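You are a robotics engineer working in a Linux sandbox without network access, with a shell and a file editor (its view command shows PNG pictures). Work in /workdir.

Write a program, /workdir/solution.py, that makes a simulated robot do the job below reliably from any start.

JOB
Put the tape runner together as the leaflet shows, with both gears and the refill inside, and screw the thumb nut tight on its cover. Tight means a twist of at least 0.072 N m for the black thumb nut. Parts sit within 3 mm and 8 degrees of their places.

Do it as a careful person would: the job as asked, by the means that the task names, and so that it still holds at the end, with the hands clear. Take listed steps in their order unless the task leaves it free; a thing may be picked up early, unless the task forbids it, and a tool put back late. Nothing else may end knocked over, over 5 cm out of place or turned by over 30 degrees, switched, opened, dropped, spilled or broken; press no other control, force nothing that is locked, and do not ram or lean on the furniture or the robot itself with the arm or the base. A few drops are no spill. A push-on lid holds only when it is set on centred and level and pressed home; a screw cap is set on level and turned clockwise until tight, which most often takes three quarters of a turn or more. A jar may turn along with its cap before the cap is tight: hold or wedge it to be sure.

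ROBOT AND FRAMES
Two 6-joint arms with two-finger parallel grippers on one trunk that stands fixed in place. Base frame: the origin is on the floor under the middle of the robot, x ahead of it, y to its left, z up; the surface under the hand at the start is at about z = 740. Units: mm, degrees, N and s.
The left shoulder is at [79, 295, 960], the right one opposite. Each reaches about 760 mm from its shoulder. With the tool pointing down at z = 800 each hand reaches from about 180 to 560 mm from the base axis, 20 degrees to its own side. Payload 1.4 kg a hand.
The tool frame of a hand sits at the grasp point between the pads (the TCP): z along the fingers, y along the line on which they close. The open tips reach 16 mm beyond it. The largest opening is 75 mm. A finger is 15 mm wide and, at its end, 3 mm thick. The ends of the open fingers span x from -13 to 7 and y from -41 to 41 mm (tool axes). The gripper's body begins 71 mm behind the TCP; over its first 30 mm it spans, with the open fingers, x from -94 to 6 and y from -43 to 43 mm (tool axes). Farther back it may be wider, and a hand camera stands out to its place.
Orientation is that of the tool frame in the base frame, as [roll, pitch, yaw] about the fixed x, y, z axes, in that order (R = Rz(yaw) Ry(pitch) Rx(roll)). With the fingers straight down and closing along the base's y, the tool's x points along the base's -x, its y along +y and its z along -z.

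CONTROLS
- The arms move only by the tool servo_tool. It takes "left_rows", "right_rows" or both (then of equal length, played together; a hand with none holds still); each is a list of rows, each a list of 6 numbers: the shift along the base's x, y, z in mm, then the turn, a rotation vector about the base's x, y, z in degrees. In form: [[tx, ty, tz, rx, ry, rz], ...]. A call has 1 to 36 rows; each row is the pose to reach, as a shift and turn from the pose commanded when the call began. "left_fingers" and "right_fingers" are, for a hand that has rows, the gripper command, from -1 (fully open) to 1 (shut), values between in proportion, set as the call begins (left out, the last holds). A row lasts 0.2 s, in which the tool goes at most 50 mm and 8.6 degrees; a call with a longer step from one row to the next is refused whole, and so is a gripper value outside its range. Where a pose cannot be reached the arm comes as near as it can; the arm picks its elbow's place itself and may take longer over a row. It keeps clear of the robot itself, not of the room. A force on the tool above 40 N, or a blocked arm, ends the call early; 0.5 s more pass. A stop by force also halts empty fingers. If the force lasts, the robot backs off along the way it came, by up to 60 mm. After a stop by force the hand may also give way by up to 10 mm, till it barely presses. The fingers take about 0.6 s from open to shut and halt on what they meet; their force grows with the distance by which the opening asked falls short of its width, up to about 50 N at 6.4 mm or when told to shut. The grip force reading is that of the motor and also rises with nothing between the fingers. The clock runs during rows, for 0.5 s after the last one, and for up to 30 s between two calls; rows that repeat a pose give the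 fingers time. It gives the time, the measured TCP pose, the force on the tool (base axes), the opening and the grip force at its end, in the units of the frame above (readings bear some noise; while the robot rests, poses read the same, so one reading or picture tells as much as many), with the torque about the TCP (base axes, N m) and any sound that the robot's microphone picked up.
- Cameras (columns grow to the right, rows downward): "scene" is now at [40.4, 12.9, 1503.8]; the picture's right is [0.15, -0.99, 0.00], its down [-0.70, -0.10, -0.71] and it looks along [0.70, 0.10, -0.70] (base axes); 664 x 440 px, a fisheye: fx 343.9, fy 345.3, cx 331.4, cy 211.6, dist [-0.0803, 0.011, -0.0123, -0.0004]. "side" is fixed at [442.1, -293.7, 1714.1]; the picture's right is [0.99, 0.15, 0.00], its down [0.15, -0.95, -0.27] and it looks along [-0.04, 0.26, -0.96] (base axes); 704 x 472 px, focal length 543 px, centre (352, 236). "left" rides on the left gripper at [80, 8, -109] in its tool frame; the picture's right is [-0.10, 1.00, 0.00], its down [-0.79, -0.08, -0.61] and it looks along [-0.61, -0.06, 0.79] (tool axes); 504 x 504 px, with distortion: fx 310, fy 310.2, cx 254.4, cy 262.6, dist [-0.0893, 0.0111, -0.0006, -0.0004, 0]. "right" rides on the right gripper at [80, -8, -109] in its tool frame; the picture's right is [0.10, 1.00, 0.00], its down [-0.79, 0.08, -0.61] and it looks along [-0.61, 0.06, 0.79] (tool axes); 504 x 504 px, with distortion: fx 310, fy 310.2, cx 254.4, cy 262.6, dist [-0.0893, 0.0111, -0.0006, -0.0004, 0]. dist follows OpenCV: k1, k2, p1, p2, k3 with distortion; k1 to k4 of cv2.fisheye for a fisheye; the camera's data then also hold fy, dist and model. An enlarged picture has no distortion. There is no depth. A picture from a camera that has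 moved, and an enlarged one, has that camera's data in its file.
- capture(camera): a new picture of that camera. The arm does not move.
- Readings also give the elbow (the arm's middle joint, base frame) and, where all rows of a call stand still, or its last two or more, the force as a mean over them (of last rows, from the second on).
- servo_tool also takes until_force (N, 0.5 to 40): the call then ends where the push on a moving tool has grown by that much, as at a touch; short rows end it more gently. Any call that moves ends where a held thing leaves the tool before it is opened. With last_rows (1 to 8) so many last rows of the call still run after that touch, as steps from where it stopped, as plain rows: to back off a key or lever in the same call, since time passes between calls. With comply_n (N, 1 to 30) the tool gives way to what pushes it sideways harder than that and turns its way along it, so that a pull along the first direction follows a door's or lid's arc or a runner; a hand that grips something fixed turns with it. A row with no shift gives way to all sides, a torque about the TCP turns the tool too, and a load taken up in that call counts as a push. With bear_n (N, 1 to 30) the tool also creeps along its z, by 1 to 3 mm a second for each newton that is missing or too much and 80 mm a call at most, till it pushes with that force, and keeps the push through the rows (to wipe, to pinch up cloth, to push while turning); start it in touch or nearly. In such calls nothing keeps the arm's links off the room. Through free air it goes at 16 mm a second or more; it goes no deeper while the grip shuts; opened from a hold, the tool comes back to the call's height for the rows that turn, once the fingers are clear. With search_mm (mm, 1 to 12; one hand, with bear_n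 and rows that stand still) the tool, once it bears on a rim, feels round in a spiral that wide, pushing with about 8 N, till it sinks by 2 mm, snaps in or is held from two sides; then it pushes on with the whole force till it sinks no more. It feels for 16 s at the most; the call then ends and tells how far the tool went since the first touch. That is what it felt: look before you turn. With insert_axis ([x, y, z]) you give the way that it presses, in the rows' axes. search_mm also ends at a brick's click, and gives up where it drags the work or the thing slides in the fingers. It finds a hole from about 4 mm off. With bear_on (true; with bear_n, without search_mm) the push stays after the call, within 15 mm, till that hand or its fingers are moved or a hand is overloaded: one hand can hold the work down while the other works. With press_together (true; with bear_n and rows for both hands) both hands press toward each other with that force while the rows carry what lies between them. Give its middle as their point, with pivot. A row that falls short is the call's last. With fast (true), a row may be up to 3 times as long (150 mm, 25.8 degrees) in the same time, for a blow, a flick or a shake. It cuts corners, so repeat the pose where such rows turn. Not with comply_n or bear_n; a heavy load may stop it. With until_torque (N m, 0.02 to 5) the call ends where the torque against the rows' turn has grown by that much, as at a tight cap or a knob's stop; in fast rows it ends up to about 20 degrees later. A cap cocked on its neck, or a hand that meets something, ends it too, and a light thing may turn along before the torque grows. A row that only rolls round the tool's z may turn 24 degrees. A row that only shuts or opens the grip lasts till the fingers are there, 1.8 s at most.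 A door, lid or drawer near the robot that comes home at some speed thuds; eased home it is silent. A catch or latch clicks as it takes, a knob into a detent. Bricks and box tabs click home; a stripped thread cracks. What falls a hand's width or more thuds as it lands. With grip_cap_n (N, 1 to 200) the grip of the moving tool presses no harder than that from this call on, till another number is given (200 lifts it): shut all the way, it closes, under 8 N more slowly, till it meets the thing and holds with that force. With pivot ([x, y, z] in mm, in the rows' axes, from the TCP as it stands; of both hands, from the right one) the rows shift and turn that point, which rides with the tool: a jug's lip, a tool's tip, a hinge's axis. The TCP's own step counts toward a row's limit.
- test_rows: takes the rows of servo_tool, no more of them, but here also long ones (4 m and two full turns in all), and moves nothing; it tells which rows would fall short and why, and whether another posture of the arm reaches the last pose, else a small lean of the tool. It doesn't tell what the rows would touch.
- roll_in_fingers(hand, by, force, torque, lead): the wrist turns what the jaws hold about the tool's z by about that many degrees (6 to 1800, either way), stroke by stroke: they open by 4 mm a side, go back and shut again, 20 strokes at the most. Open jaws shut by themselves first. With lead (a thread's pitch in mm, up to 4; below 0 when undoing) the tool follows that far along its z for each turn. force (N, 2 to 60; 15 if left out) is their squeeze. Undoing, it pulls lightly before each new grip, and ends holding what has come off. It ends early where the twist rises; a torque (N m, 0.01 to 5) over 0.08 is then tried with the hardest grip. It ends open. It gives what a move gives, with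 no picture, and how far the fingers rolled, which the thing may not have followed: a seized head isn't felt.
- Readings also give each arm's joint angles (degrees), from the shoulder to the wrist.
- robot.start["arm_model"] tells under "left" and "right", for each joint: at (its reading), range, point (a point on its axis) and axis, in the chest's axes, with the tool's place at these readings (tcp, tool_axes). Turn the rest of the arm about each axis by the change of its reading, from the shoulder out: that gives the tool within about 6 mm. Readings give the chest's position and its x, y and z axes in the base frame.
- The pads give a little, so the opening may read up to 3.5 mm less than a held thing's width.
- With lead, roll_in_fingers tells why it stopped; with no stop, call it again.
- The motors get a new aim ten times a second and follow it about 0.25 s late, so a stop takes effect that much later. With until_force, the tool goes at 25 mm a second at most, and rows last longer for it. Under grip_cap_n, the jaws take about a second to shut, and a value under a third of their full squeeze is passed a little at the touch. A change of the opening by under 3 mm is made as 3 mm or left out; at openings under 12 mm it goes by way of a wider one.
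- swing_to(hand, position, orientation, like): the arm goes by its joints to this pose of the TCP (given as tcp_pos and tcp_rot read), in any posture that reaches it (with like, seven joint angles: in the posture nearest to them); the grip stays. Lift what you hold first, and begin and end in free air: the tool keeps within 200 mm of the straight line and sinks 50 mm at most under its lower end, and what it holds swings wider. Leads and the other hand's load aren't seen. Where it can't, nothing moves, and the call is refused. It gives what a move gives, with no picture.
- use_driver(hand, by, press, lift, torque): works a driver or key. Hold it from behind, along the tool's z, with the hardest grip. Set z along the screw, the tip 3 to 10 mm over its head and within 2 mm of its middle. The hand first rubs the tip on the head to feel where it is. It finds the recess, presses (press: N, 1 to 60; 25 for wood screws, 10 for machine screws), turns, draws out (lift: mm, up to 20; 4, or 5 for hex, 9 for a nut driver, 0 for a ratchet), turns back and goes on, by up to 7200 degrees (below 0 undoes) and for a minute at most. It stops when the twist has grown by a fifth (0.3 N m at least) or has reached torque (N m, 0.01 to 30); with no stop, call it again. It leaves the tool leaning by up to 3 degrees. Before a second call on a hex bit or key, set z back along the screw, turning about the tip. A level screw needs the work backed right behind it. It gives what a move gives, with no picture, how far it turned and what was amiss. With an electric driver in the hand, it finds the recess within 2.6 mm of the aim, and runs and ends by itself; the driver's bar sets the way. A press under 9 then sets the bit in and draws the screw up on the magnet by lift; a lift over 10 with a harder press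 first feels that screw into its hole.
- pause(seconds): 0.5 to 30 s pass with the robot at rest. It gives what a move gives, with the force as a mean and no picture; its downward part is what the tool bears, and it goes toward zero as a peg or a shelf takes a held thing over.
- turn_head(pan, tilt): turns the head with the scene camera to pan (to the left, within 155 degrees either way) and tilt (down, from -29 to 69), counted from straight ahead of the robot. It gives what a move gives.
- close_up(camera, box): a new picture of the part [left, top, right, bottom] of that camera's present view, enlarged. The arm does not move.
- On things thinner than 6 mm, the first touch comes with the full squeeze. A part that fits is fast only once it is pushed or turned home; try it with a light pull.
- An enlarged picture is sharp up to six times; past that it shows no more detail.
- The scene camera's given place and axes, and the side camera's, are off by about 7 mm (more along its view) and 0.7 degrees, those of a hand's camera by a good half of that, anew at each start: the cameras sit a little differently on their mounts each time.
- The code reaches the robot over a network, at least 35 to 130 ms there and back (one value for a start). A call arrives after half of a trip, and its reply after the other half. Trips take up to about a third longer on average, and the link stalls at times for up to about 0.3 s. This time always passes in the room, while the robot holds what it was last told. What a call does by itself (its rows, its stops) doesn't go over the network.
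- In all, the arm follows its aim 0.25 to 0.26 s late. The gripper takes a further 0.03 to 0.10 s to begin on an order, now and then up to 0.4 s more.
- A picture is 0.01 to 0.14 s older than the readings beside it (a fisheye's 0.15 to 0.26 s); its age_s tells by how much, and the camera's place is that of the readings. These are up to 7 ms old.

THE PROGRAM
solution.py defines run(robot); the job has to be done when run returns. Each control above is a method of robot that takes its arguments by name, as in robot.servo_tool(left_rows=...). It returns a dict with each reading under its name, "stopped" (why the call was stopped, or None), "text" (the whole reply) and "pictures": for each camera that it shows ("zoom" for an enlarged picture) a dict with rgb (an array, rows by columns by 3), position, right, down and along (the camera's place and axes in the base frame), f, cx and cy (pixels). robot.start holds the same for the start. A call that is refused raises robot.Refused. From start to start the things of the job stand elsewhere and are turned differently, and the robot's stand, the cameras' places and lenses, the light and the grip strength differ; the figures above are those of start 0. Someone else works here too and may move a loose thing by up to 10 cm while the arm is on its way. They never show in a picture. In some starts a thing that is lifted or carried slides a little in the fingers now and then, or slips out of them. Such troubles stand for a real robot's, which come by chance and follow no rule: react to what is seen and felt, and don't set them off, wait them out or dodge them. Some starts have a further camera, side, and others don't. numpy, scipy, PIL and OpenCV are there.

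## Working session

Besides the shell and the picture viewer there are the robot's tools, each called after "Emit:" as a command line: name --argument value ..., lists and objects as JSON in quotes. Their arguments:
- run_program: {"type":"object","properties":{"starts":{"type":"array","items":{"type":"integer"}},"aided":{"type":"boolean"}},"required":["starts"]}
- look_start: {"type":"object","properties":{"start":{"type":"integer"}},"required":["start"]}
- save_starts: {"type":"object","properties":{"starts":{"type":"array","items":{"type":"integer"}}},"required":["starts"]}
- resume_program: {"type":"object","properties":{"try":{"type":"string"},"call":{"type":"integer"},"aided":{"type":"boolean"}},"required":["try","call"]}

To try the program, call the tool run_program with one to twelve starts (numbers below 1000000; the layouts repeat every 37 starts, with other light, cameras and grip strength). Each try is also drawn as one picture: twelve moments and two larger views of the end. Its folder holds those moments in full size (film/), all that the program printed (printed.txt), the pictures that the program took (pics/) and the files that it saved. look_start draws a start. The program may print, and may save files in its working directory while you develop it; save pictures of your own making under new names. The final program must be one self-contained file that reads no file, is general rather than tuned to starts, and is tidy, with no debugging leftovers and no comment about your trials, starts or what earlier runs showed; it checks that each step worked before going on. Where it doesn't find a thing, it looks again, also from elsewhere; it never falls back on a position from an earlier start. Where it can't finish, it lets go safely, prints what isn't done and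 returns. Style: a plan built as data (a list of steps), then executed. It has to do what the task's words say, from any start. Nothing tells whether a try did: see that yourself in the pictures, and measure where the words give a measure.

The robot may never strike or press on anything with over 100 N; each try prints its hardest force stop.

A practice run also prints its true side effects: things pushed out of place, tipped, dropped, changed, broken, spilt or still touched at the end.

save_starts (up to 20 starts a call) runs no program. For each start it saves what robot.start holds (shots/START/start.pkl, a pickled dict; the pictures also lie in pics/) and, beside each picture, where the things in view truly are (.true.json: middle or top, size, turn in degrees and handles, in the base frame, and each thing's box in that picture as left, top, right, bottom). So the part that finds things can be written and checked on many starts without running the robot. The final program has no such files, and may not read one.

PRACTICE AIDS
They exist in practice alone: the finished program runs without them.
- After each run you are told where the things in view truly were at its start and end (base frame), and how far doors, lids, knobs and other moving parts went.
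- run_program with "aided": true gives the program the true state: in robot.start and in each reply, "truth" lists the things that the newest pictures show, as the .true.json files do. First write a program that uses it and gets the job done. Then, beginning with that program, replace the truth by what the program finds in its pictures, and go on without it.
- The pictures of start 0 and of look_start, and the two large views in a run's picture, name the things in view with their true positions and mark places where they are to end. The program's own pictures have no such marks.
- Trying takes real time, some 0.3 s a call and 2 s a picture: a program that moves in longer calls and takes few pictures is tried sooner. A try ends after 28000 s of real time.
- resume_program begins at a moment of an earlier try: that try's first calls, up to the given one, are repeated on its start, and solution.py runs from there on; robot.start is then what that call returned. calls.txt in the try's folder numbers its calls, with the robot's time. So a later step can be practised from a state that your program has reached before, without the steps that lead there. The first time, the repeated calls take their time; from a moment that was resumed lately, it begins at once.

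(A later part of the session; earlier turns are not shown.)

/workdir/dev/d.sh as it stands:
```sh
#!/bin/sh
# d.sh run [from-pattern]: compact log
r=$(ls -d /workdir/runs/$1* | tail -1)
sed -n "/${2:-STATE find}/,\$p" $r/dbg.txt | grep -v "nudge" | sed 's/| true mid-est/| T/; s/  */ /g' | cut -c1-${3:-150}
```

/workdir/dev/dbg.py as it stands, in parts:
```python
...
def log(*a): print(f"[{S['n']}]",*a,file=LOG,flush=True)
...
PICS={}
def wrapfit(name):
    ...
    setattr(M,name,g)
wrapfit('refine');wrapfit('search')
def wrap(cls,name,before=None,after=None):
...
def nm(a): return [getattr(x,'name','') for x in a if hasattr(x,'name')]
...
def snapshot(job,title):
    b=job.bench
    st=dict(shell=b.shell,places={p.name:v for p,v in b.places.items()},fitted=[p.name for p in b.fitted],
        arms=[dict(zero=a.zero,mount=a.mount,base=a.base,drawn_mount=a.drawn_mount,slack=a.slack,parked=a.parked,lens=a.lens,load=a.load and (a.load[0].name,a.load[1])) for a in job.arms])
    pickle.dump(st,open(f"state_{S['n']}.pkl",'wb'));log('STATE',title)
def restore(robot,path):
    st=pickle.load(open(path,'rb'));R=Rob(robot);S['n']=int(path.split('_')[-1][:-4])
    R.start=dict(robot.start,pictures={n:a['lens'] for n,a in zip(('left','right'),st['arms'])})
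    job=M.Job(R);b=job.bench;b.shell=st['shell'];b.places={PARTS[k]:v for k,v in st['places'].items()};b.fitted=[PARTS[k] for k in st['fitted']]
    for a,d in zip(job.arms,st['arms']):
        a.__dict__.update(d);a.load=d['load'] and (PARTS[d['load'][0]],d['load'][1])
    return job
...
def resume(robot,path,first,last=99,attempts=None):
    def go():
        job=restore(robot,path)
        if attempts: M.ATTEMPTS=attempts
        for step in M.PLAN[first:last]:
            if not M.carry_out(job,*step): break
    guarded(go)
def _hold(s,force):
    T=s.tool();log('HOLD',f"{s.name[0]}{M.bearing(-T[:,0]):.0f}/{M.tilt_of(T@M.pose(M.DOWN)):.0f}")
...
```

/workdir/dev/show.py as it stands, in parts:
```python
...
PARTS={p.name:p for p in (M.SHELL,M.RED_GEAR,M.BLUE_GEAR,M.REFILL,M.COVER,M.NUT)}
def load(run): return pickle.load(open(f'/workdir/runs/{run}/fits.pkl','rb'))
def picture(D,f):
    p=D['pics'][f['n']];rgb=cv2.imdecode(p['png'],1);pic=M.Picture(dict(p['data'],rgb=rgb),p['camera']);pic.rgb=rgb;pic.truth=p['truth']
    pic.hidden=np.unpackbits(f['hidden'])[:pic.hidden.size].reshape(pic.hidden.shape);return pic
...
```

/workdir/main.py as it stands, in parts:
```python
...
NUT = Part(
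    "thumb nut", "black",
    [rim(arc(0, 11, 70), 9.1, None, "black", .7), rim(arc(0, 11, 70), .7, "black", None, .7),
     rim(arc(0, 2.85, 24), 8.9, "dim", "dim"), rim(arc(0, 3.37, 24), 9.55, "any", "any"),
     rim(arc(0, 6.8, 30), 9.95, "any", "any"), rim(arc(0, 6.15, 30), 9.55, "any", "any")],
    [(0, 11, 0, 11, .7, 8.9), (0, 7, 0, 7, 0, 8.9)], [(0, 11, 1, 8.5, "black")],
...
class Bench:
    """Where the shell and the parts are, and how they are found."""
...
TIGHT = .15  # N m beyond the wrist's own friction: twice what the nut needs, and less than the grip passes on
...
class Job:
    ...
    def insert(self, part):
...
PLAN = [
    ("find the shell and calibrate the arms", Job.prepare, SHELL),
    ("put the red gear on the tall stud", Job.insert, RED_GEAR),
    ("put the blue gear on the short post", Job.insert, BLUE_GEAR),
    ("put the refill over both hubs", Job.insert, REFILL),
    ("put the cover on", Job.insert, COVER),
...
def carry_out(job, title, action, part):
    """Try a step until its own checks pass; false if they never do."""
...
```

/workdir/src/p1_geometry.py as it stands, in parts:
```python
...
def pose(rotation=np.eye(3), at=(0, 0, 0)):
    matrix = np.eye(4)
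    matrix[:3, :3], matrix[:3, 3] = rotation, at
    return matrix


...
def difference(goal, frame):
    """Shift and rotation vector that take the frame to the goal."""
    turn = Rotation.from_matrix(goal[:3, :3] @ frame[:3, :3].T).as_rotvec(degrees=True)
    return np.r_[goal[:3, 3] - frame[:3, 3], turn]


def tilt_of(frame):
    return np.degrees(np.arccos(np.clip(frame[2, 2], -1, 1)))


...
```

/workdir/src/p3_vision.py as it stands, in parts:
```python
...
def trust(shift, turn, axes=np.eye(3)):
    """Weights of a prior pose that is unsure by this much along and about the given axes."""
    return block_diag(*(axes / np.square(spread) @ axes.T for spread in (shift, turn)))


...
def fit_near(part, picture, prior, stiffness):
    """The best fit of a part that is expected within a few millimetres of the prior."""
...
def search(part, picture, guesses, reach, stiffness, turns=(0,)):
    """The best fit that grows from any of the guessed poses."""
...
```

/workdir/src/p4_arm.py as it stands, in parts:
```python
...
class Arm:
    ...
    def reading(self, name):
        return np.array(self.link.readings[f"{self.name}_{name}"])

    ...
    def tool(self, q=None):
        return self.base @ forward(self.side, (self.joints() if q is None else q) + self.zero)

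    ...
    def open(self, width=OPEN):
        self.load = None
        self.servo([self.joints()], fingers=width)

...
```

```bash
cd /workdir; cat > dev/replay2.py <<'E'
import sys,time;sys.path.insert(0,'/workdir/dev')
from show import *
np.set_printoptions(precision=1,suppress=True)
ims=[]
for run in ['019_start39','019_start41','019_start45','019_start49']:
    D=load(run)
    for f in D['fits']:
        part=PARTS[f['part']]
        if f['fn']=='refine' and f['r'][1]<.8 or f['who']=='is_seated' and part is M.COVER:
            pic=picture(D,f);t=time.time()
            if f['who']=='is_seated': r=M.fit_near(part,pic,f['a'][0][0],M.trust((2,2,1),(1,1,3)));r2=M.search(part,pic,*f['a'])
            else: r=M.fit_near(part,pic,f['a'][1],f['a'][2]);r2=None
            print(run[-2:],f['n'],f['who'],f['part'],f"{f['r'][1]:.2f}->{r[1]:.2f}",M.difference(r[0],f['r'][0]),f'{time.time()-t:.1f}s',r2 and (round(r2[1],2),M.difference(r2[0],r[0])))
E
python3 dev/replay2.py
```

```text
39 154 sight_load blue gear 0.61->0.61 [0. 0. 0. 0. 0. 0.] 0.1s None
39 159 sight_load blue gear 0.62->0.63 [ 0. -0.  0. -0. -0. -0.] 0.1s None
39 234 sight_load refill 0.76->0.76 [0. 0. 0. 0. 0. 0.] 0.2s None
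39 292 sight_shell shell 0.00->0.00 [0. 0. 0. 0. 0. 0.] 0.0s None
39 318 is_seated cover 0.84->0.86 [-0.   0.  -0.   0.4  0.1  0.2] 0.3s (0.86, array([-0.1, -0.2,  0.3, -0.3,  0.2, -0.2]))
41 87 sight_load red gear 0.59->0.59 [-0.  0.  0. -0.  0.  0.] 0.1s None
41 92 sight_load red gear 0.78->0.78 [-0. -0.  0. -0.  0.  0.] 0.1s None
41 132 sight_load blue gear 0.63->0.64 [ 0. -0. -0. -0. -0. -0.] 0.1s None
41 161 sight_shell shell 0.79->0.79 [0. 0. 0. 0. 0. 0.] 0.2s None
41 164 sight_load blue gear 0.77->0.77 [ 0.  0. -0. -0.  0.  0.] 0.1s None
41 208 sight_load refill 0.78->0.78 [ 0. -0.  0. -0. -0. -0.] 0.2s None
41 216 sight_shell shell 0.74->0.74 [ 0. -0. -0.  0.  0. -0.] 0.2s None
41 240 sight_shell shell 0.72->0.72 [ 0.  0.  0.  0.  0. -0.] 0.2s None
41 263 sight_load cover 0.49->0.56 [-0.4 -0.6 -0.1  0.5 -0.3  0.6] 0.1s None
45 86 sight_shell shell 0.80->0.81 [-0. -0. -0.  0.  0. -0.] 0.2s None
45 89 sight_load red gear 0.72->0.72 [0. 0. 0. 0. 0. 0.] 0.1s None
45 159 sight_load blue gear 0.59->0.59 [-0. -0.  0. -0.  0. -0.] 0.1s None
45 165 sight_load blue gear 0.78->0.78 [-0.  0.  0. -0. -0. -0.] 0.1s None
45 202 sight_load refill 0.80->0.80 [-0.  0.  0.  0. -0.  0.] 0.2s None
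45 208 sight_shell shell 0.71->0.71 [-0. -0. -0.  0. -0.  0.] 0.2s None
45 252 sight_shell shell 0.59->0.78 [-1.1  0.1 -0.1 -0.  -0.  -0.5] 0.2s None
45 256 sight_shell shell 0.17->0.71 [-1.7 -0.3  0.1  0.  -0.  -0. ] 0.2s None
45 299 sight_shell shell 0.66->0.79 [-1.1  0.2 -0.  -0.  -0.  -0.4] 0.2s None
45 303 sight_shell shell 0.66->0.66 [-0. -0. -0.  0. -0. -0.] 0.2s None
45 323 sight_shell shell 0.00->0.76 [-1.1  0.8 -0.   0.  -0.   0.2] 0.1s None
45 324 is_seated cover 0.86->0.99 [-2.8  0.4  3.9  2.9  5.7  0.9] 0.1s (0.99, array([-0.1,  0. ,  0.3,  0.2,  0.3,  0.1]))
49 90 sight_load red gear 0.70->0.70 [-0. -0.  0.  0. -0. -0.] 0.1s None
49 95 sight_load red gear 0.75->0.75 [0. 0. 0. 0. 0. 0.] 0.1s None
49 146 sight_load blue gear 0.75->0.75 [0. 0. 0. 0. 0. 0.] 0.1s None
49 151 sight_load blue gear 0.80->0.80 [-0. -0.  0. -0.  0. -0.] 0.1s None
49 229 sight_shell shell 0.74->0.74 [ 0.  0. -0.  0.  0.  0.] 0.2s None
49 248 sight_shell shell 0.78->0.78 [0. 0. 0. 0. 0. 0.] 0.2s None
49 270 sight_shell shell 0.79->0.79 [-0. -0. -0. -0. -0.  0.] 0.2s None
49 297 sight_shell shell 0.79->0.79 [ 0. -0. -0. -0. -0. -0.] 0.2s None
49 298 is_seated cover 0.93->0.88 [ 0.  -0.  -0.   0.5  0.   0.4] 0.2s (0.91, array([-0. ,  0.1,  0. , -0.5, -0. , -0.5]))
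```

```bash
cd /workdir; python3 - <<'E'
s=open('dev/dbg.py').read()
s=s.replace("wrapfit('refine');wrapfit('search')","wrapfit('search');wrapfit('fit_near')\n_ref=M.refine\n")
s=s.replace("st=dict(shell=b.shell,","st=dict(shell=b.shell,board=b.board,offered={p.name:a.name for p,a in job.offered.items()},")
s=s.replace("b.shell=st['shell'];","b.shell=st['shell'];b.board=st.get('board',st['shell']);job.offered={PARTS[k]:job.arms[v=='right'] for k,v in st.get('offered',{}).items()};")
s=s.replace("""        for step in M.PLAN[first:last]:
            if not M.carry_out(job,*step): break
""","""        for step in M.PLAN[first:last]:
            if not M.carry_out(job,*step): break
        M.carry_out(job,*M.STAND_DOWN)
""")
s+='''
wrap(M.Bench,'is_seated',after=lambda r,s,arm,part,*a:log('  SEATED',part.name,r))
for n in ('survey','scan'): wrap(M.Bench,n,after=lambda r,s,*a,n=n:log(n.upper(),nm(a) or a,[p.name for p,v in s.places.items() if v is None]))
_sn=M.Bench.sight_nut
def sight_nut(s,arm):
    keep=[];f=M.refine
    def g(part,pic,*a,**k):
        r=f(part,pic,*a,**k)
        if part is M.NUT: keep.append((r[1],pic,r,a))
        return r
    M.refine=g
    try: h=_sn(s,arm)
    finally: M.refine=f
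    q,pic,r,a=max(keep,key=lambda k:k[0]);t=pic.truth.get('black thumb nut');c=pic.truth.get('teal runner cover')
    PICS[pic.n]=dict(png=cv2.imencode('.png',pic.data['rgb'])[1],data={k:v for k,v in pic.data.items() if k!='rgb'},camera=pic.camera,truth=pic.truth)
    FITS.append(dict(fn='refine',who='sight_nut',part='thumb nut',n=pic.n,hidden=np.packbits(pic.hidden),a=a,k={},r=r))
    log(f'  NUT h={h:.1f} q={q:.2f}',t and (t['centre'],t['yaw'],t['tilt']),c and (c['centre'],c['yaw'],c['tilt']))
    return h
M.Bench.sight_nut=sight_nut
wrap(M.Screwing,'twist',after=lambda r,s,*a:log(f'    twist {r:.3f} {a or ""} at {s.turned:.0f}',M.difference(s.arm.tool(),s.aim)[:3],s.arm.reading('width')))
wrap(M.Screwing,'runs_tight',after=lambda r,s,g,fr:r and log(f'  TIGHT friction {fr:.3f}'))
wrap(M.Screwing,'__init__',after=lambda r,s,b,arm,aim,span:log('  SCREW',arm.name,span,f'lean {M.tilt_of(aim@M.pose(M.DOWN)):.0f}'))
wrap(M.Job,'thread_takes',after=lambda r,*a:log('  TAKES',r))
'''
open('dev/dbg.py','w').write(s)
E
cat > solution.py <<'E'
import sys; sys.path.insert(0,'/workdir/dev')
from dbg import *
def run(robot): resume(robot,'/workdir/runs/019_start39/state_318.pkl',5,attempts=3)
E
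```

```text
(no output)
```

Emit:
resume_program --try "019_start39" --call 318 --aided true

```text
start 39: the program ran to its end; ended at 687 s after 255 calls; force stops 0; side effects: none; picture: runs/027_start39/film.png
truly, at the start (base frame, mm): large red gear middle [361.0, -93.0, 756.0], turned -50.0 degrees; small blue gear middle [241.0, -42.0, 747.0], turned -9.0 degrees; tape refill middle [494.0, 204.0, 754.0], turned 169.0 degrees; teal runner cover middle [517.0, -174.0, 758.0], turned -59.0 degrees; black thumb nut middle [309.0, 18.0, 754.0], turned -23.0 degrees; runner parts board middle [395.0, -20.0, 747.0], turned -90.0 degrees; grey runner shell middle [430.0, -24.0, 762.0], turned -90.0 degrees; tape runner leaflet middle [734.0, -8.0, 873.0], turned -104.0 degrees
truly, at the end (base frame, mm): large red gear middle [431.0, 3.0, 758.0], turned -120.0 degrees; small blue gear middle [430.0, -28.0, 758.0], turned 45.0 degrees; tape refill middle [430.0, -33.0, 760.0], turned -92.0 degrees; teal runner cover middle [430.0, -24.0, 760.0], turned -91.0 degrees; black thumb nut middle [431.0, 3.0, 774.0], turned 12.0 degrees; foam sticker f middle [540.0, -523.0, 754.0], turned -90.0 degrees; red foam heart middle [537.0, -589.0, 754.0], turned -90.0 degrees; foam sticker o middle [540.0, -655.0, 754.0], turned -90.0 degrees; foam sticker p middle [618.0, -523.0, 754.0], turned -90.0 degrees; foam sticker c middle [618.0, -589.0, 754.0], turned -90.0 degrees; foam sticker n middle [618.0, -655.0, 754.0], turned -90.0 degrees
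Trying to screw the thumb nut tight: the hand was hindered in turning the nut: it left its path.
```

```bash
cd /workdir; dev/d.sh 027 "insert" 140 | grep -v "twist\|HOLD\|sight_shell\|settle\|shut"; grep twist runs/027*/dbg.txt | awk '{printf "%s ", $3*100} END{print ""}'; grep twist runs/027*/dbg.txt | tail -22
```

```text
[318] insert ['thumb nut'] t=270
[318] fetch ['thumb nut'] t=270
[318] locate ['thumb nut'] t=270
[318] plans 155 [('left', 0, 0, 0, True), ('left', 15, 0, 0, True)]
[324] inspect thumb nut q=0.68 [296.7 21.8 748.9] yaw -9.0 tilt 0.5 | T [12.2 -3.8 0.6] yaw -23.0 tilt 0
[324] pick ['thumb nut'] t=277
[324] plans 152 [('left', 0, 0, 0, True), ('left', 15, 0, 0, True)]
[329] pick thumb nut q=0.75 [295.6 21.8 749.1] yaw -9.0 tilt 0.3 | T [13.3 -3.8 0.5] yaw -23.0 tilt 0
[336] sight_load thumb nut q=0.59 [295.2 20.8 785.5] yaw -9.0 tilt 0.3 | T [12.8 -3.8 0.1] yaw -24.0 tilt 1
[336] sight_load thumb nut q=0.60 [294.9 20.8 785.8] yaw -8.8 tilt 1.0 | T [13. -3.8 -0.2] yaw -24.0 tilt 1
[336] in hand [ 0.9 -0.1 17.5] up [ 0.2 -0. ] x -0.1
[336] line_up ['left'] t=287
[341] sight_load thumb nut q=0.58 [416.5 6.4 784.4] yaw 50.5 tilt 0.3 | T [11.5 -4.4 1.2] yaw 36.0 tilt 1
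[341] sight_load thumb nut q=0.59 [416.5 6.5 784.3] yaw 50.6 tilt 0.3 | T [11.5 -4.4 1.3] yaw 36.0 tilt 1
[341] in hand [ 0.8 -0.1 17.5] up [ 0.2 -0. ] x -0.1
[342] lower ['left'] t=295
[356] lower -> True
[356] thread_takes ['left'] t=317
[356] SCREW left 130 lean 0
[362] NUT h=3.9 q=0.42 ([430.0, 2.0, 779.0], -84.0, 0) ([430.0, -26.0, 760.0], -91.0, 0)
[362] TAKES True
[362] let_go ['left'] t=340
[370] NUT h=4.6 q=0.77 ([430.0, 2.0, 779.0], -84.0, 0) ([430.0, -26.0, 760.0], -91.0, 0)
[370] SEATED thumb nut True
[370] STATE start the thumb nut on the stud
[370] tighten ['thumb nut'] t=347
[370] SCREW left 180 lean 0
[381] NUT h=5.0 q=0.50 ([430.0, 2.0, 779.0], -84.0, 0) ([430.0, -26.0, 760.0], -91.0, 0)
[397] NUT h=4.4 q=0.42 ([431.0, 0.0, 778.0], 105.0, 0) ([430.0, -28.0, 760.0], -91.0, 0)
[410] NUT h=4.3 q=0.41 ([432.0, 0.0, 778.0], -62.0, 0) ([431.0, -28.0, 760.0], -91.0, 0)
[423] NUT h=3.9 q=0.41 ([431.0, 1.0, 778.0], 128.0, 0) ([430.0, -27.0, 760.0], -91.0, 0)
[436] NUT h=3.7 q=0.33 ([432.0, 0.0, 777.0], -42.0, 0) ([431.0, -27.0, 760.0], -91.0, 0)
[449] NUT h=3.2 q=0.33 ([432.0, 0.0, 777.0], 148.0, 0) ([431.0, -28.0, 761.0], -92.0, 0)
[462] NUT h=2.5 q=0.34 ([432.0, 0.0, 777.0], -21.0, 0) ([431.0, -28.0, 760.0], -92.0, 0)
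[475] NUT h=2.1 q=0.32 ([431.0, 0.0, 777.0], 170.0, 1) ([431.0, -28.0, 761.0], -92.0, 1)
[487] NUT h=2.3 q=0.31 ([432.0, 0.0, 776.0], -1.0, 0) ([431.0, -28.0, 760.0], -92.0, 0)
[498] TROUBLE the hand was hindered in turning the nut: it left its path
[498] recover [] t=745
[501] tighten ['thumb nut'] t=752
[501] SCREW left 180 lean 0
[512] NUT h=1.0 q=0.37 ([432.0, 0.0, 775.0], -172.0, 0) ([431.0, -27.0, 760.0], -91.0, 0)
[534] NUT h=1.5 q=0.30 ([431.0, 1.0, 775.0], 41.0, 0) ([430.0, -27.0, 760.0], -91.0, 0)
[546] NUT h=1.5 q=0.31 ([431.0, 1.0, 775.0], -129.0, 0) ([430.0, -26.0, 760.0], -91.0, 0)
[558] NUT h=0.4 q=0.35 ([431.0, 2.0, 774.0], 61.0, 0) ([430.0, -26.0, 760.0], -91.0, 0)
[566] TIGHT friction 0.070
[570] NUT h=0.6 q=0.34 ([431.0, 3.0, 774.0], 12.0, 0) ([430.0, -24.0, 760.0], -91.0, 0)
[570] STATE screw the thumb nut tight
[573] END t=1007
7 12 8 6 3 3 9 4 8 5 7 -3 5 5 7 9 10 5 9 11 7 9 3 9 10 13 5 4 5 6 9 7 5 7 6 7 5 10 6 12 8 8 10 8 11 2 -5 4 7 6 10 12 8 6 8 9 -3 5 9 4 9 9 6 7 9 7 6 7 8 0 9 8 15 23 14 9 14 2 8 1 9 5 8 8 9 6 8 10 12 30 25.5 
[508]     twist 0.000  at 170 [ 1.1  0.9 -1.5] 75.0
[522]     twist 0.090  at 28 [-0.5  0.8 -1.7] 21.0
[523]     twist 0.080  at 57 [ 0.5 -0.3 -0.7] 21.0
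[524]     twist 0.150  at 85 [ 0.7  1.  -1.1] 21.0
[525]     twist 0.230  at 113 [ 0.9  0.7 -2. ] 21.0
[529]     twist 0.140 (4,) at 120 [-0.2  0.5 -1.2] 21.0
[530]     twist 0.090  at 149 [-0.8  1.  -1.3] 21.0
[537]     twist 0.140  at 28 [2.5 2.  3.7] 20.8
[538]     twist 0.020  at 57 [ 2.2 -0.9  3.1] 20.8
[539]     twist 0.080  at 85 [0.7 0.5 1.3] 20.8
[540]     twist 0.010  at 113 [1.1 0.5 0.9] 20.8
[541]     twist 0.090  at 142 [1.4 0.1 1.1] 20.8
[542]     twist 0.050  at 170 [0.8 0.1 1. ] 20.8
[549]     twist 0.080  at 28 [2.1 1.2 1.9] 21.0
[550]     twist 0.080  at 57 [1.6 1.5 1.3] 21.0
[551]     twist 0.090  at 85 [1.2 0.2 2. ] 21.0
[552]     twist 0.060  at 113 [ 1.  -0.2  1. ] 21.0
[553]     twist 0.080  at 142 [ 0.3 -0.5  1.6] 21.0
[554]     twist 0.100  at 170 [0.2 1.  1. ] 21.0
[561]     twist 0.120  at 28 [1.3 2.4 2.5] 20.0
[562]     twist 0.300  at 57 [1.9 1.6 1.9] 19.8
[566]     twist 0.255 (4,) at 64 [1.8 0.9 2.2] 19.8
```

```bash
cd /workdir; sed -n '/^\[475\]/,/^\[501\]/p' runs/027*/dbg.txt | cut -c1-150; python3 dev/show.py 027_start39 341 362 370 381 436 487 534 570
```

```text
[475]   NUT h=2.1 q=0.32 ([431.0, 0.0, 777.0], 170.0, 1) ([431.0, -28.0, 761.0], -92.0, 1)
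[476]   settle [ 0.3 -0.1 -1.2 -0.4  0.1  0.2]
[476] HOLD l49/0
[477]   shut 20.5
[478]     twist 0.080  at 28 [0.4 1.6 0.9] 20.5
[479]     twist 0.060  at 57 [0.7 0.6 1.4] 20.5
[480]     twist 0.080  at 85 [1.2 1.1 1.7] 20.5
[481]     twist 0.090  at 113 [0.8 0.6 0.5] 20.5
[482]     twist -0.030  at 142 [ 0.4  0.8 -0.2] 20.2
[483]     twist 0.050  at 170 [ 0.3  0.9 -0. ] 20.2
[486]   sight_shell cover q=0.90 [420.6   3.8 751.7] yaw -91.0 tilt 0.1 | true mid-est [10.9 -4.  -0.5] yaw -92.0 tilt 0
[487]   NUT h=2.3 q=0.31 ([432.0, 0.0, 776.0], -1.0, 0) ([431.0, -28.0, 760.0], -92.0, 0)
[489]   settle [ 0.3 -0.3  0.1 -0.2  0.1  0.1]
[489] HOLD l49/0
[490]   shut 21.0
[491]     twist 0.090  at 28 [0.6 2.  3.6] 21.0
[492]     twist 0.040  at 57 [1.2 0.7 3.9] 21.0
[493]     twist 0.090  at 85 [0.8 0.1 4. ] 21.0
[494]     twist 0.090  at 113 [-0.   0.9  2.4] 21.0
[495]     twist 0.060  at 142 [-0.1  0.7  2.5] 21.0
[496]     twist 0.070  at 170 [0.8 1.6 2.1] 21.0
[498] TROUBLE the hand was hindered in turning the nut: it left its path
[498] recover [] t=745
[501] tighten ['thumb nut'] t=752
```

View /workdir/v/f.png

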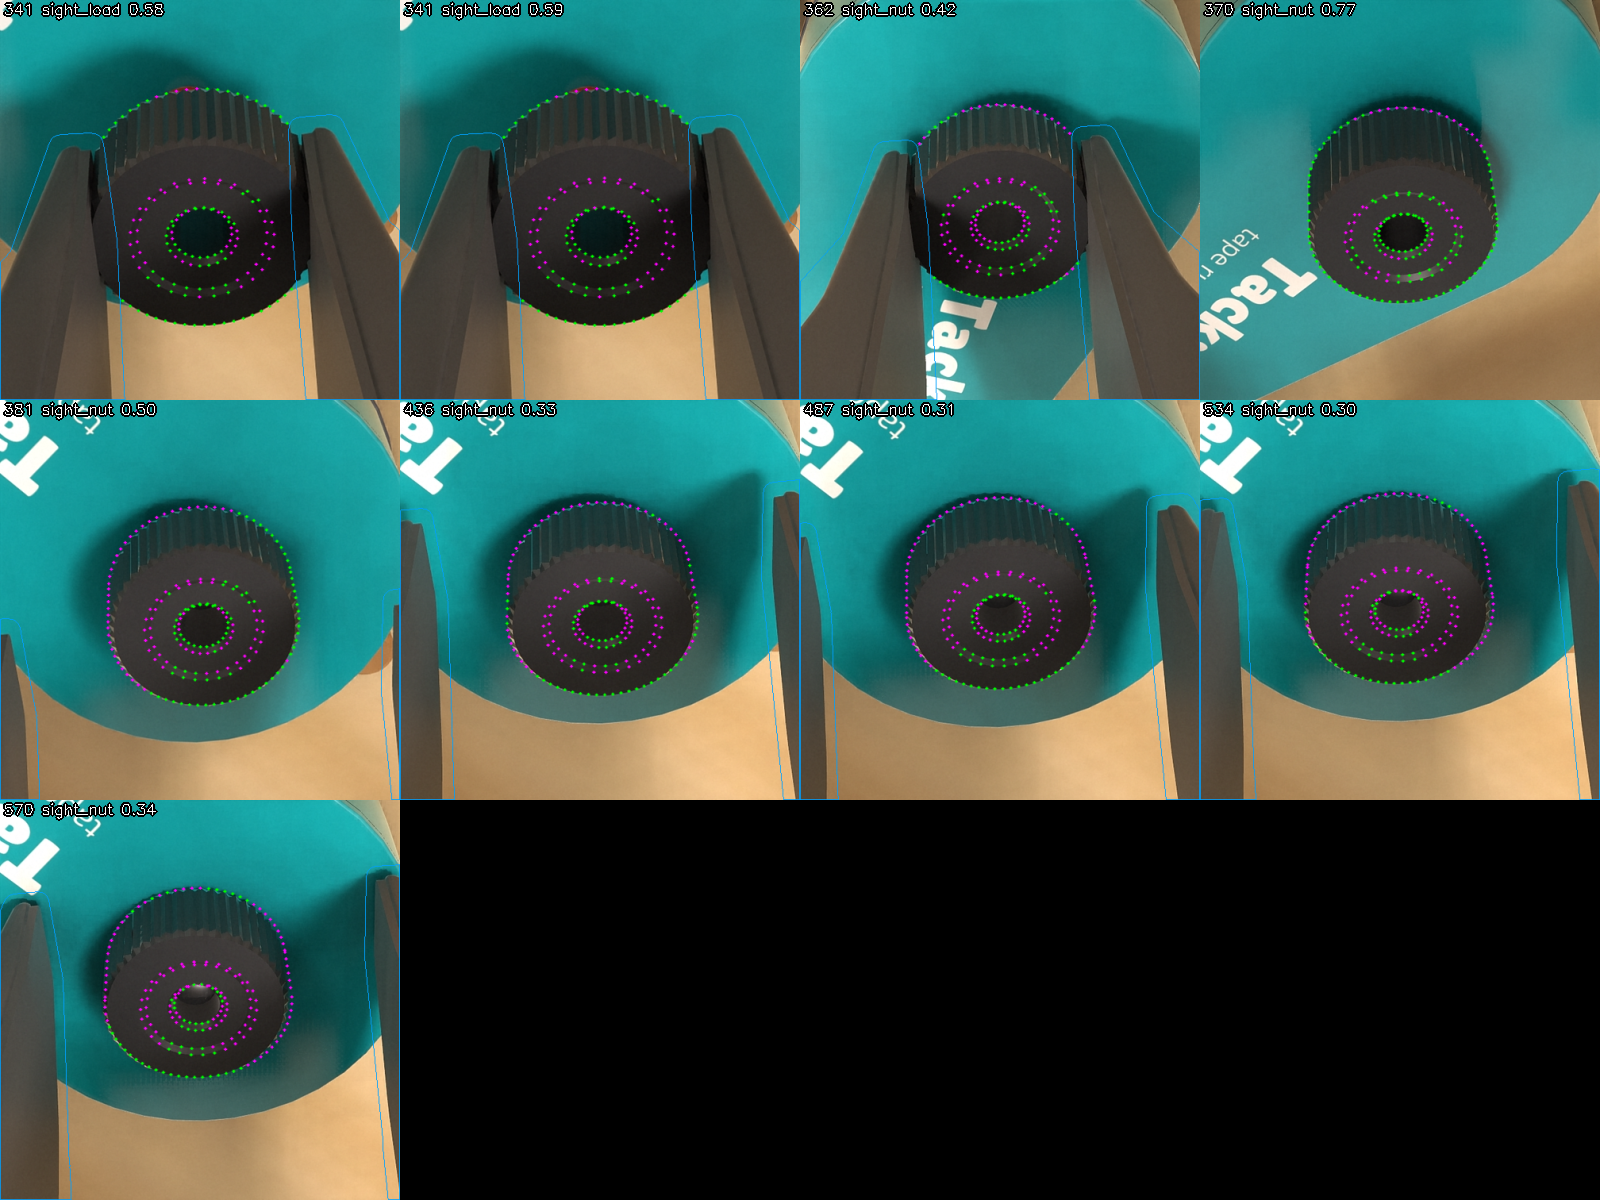

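```bash
cd /workdir; ls; ls src dev; wc -l src/p*.py; cat src/build.sh
```

```text
__pycache__
dev
kin0.py
main.py
mont.py
pics
runs
sheet.py
shots
solution.py
src
start0
summ.py
v
dev:
__pycache__
a10.py
a7.py
a7b.py
a7c.py
a7d.py
a7e.py
a7f.py
a8.py
a9.py
b1.py
b2.py
base.py
bundle.py
d.sh
dbg.py
geo.py
geo_shell.py
lag1.py
models.py
nsheet.py
nut1.py
nut2.py
nut3.py
nut4.py
nut5.py
play.py
range.py
replay.py
replay2.py
s.py
scale.py
show.py
src_v019
t1.py
topview.py
tr.py
vis.py
zerr.py

src:
build.sh
ed.py
p1_geometry.py
p2_parts.py
p3_vision.py
p4_arm.py
p5_calibration.py
p6_bench.py
p7_planning.py
p8_job.py
p9_run.py
   83 src/p1_geometry.py
  163 src/p2_parts.py
  219 src/p3_vision.py
  280 src/p4_arm.py
   66 src/p5_calibration.py
  218 src/p6_bench.py
  110 src/p7_planning.py
  274 src/p8_job.py
   37 src/p9_run.py
 1450 total
#!/bin/sh
cd /workdir/src; cat p[0-9]_*.py > /workdir/main.py
```

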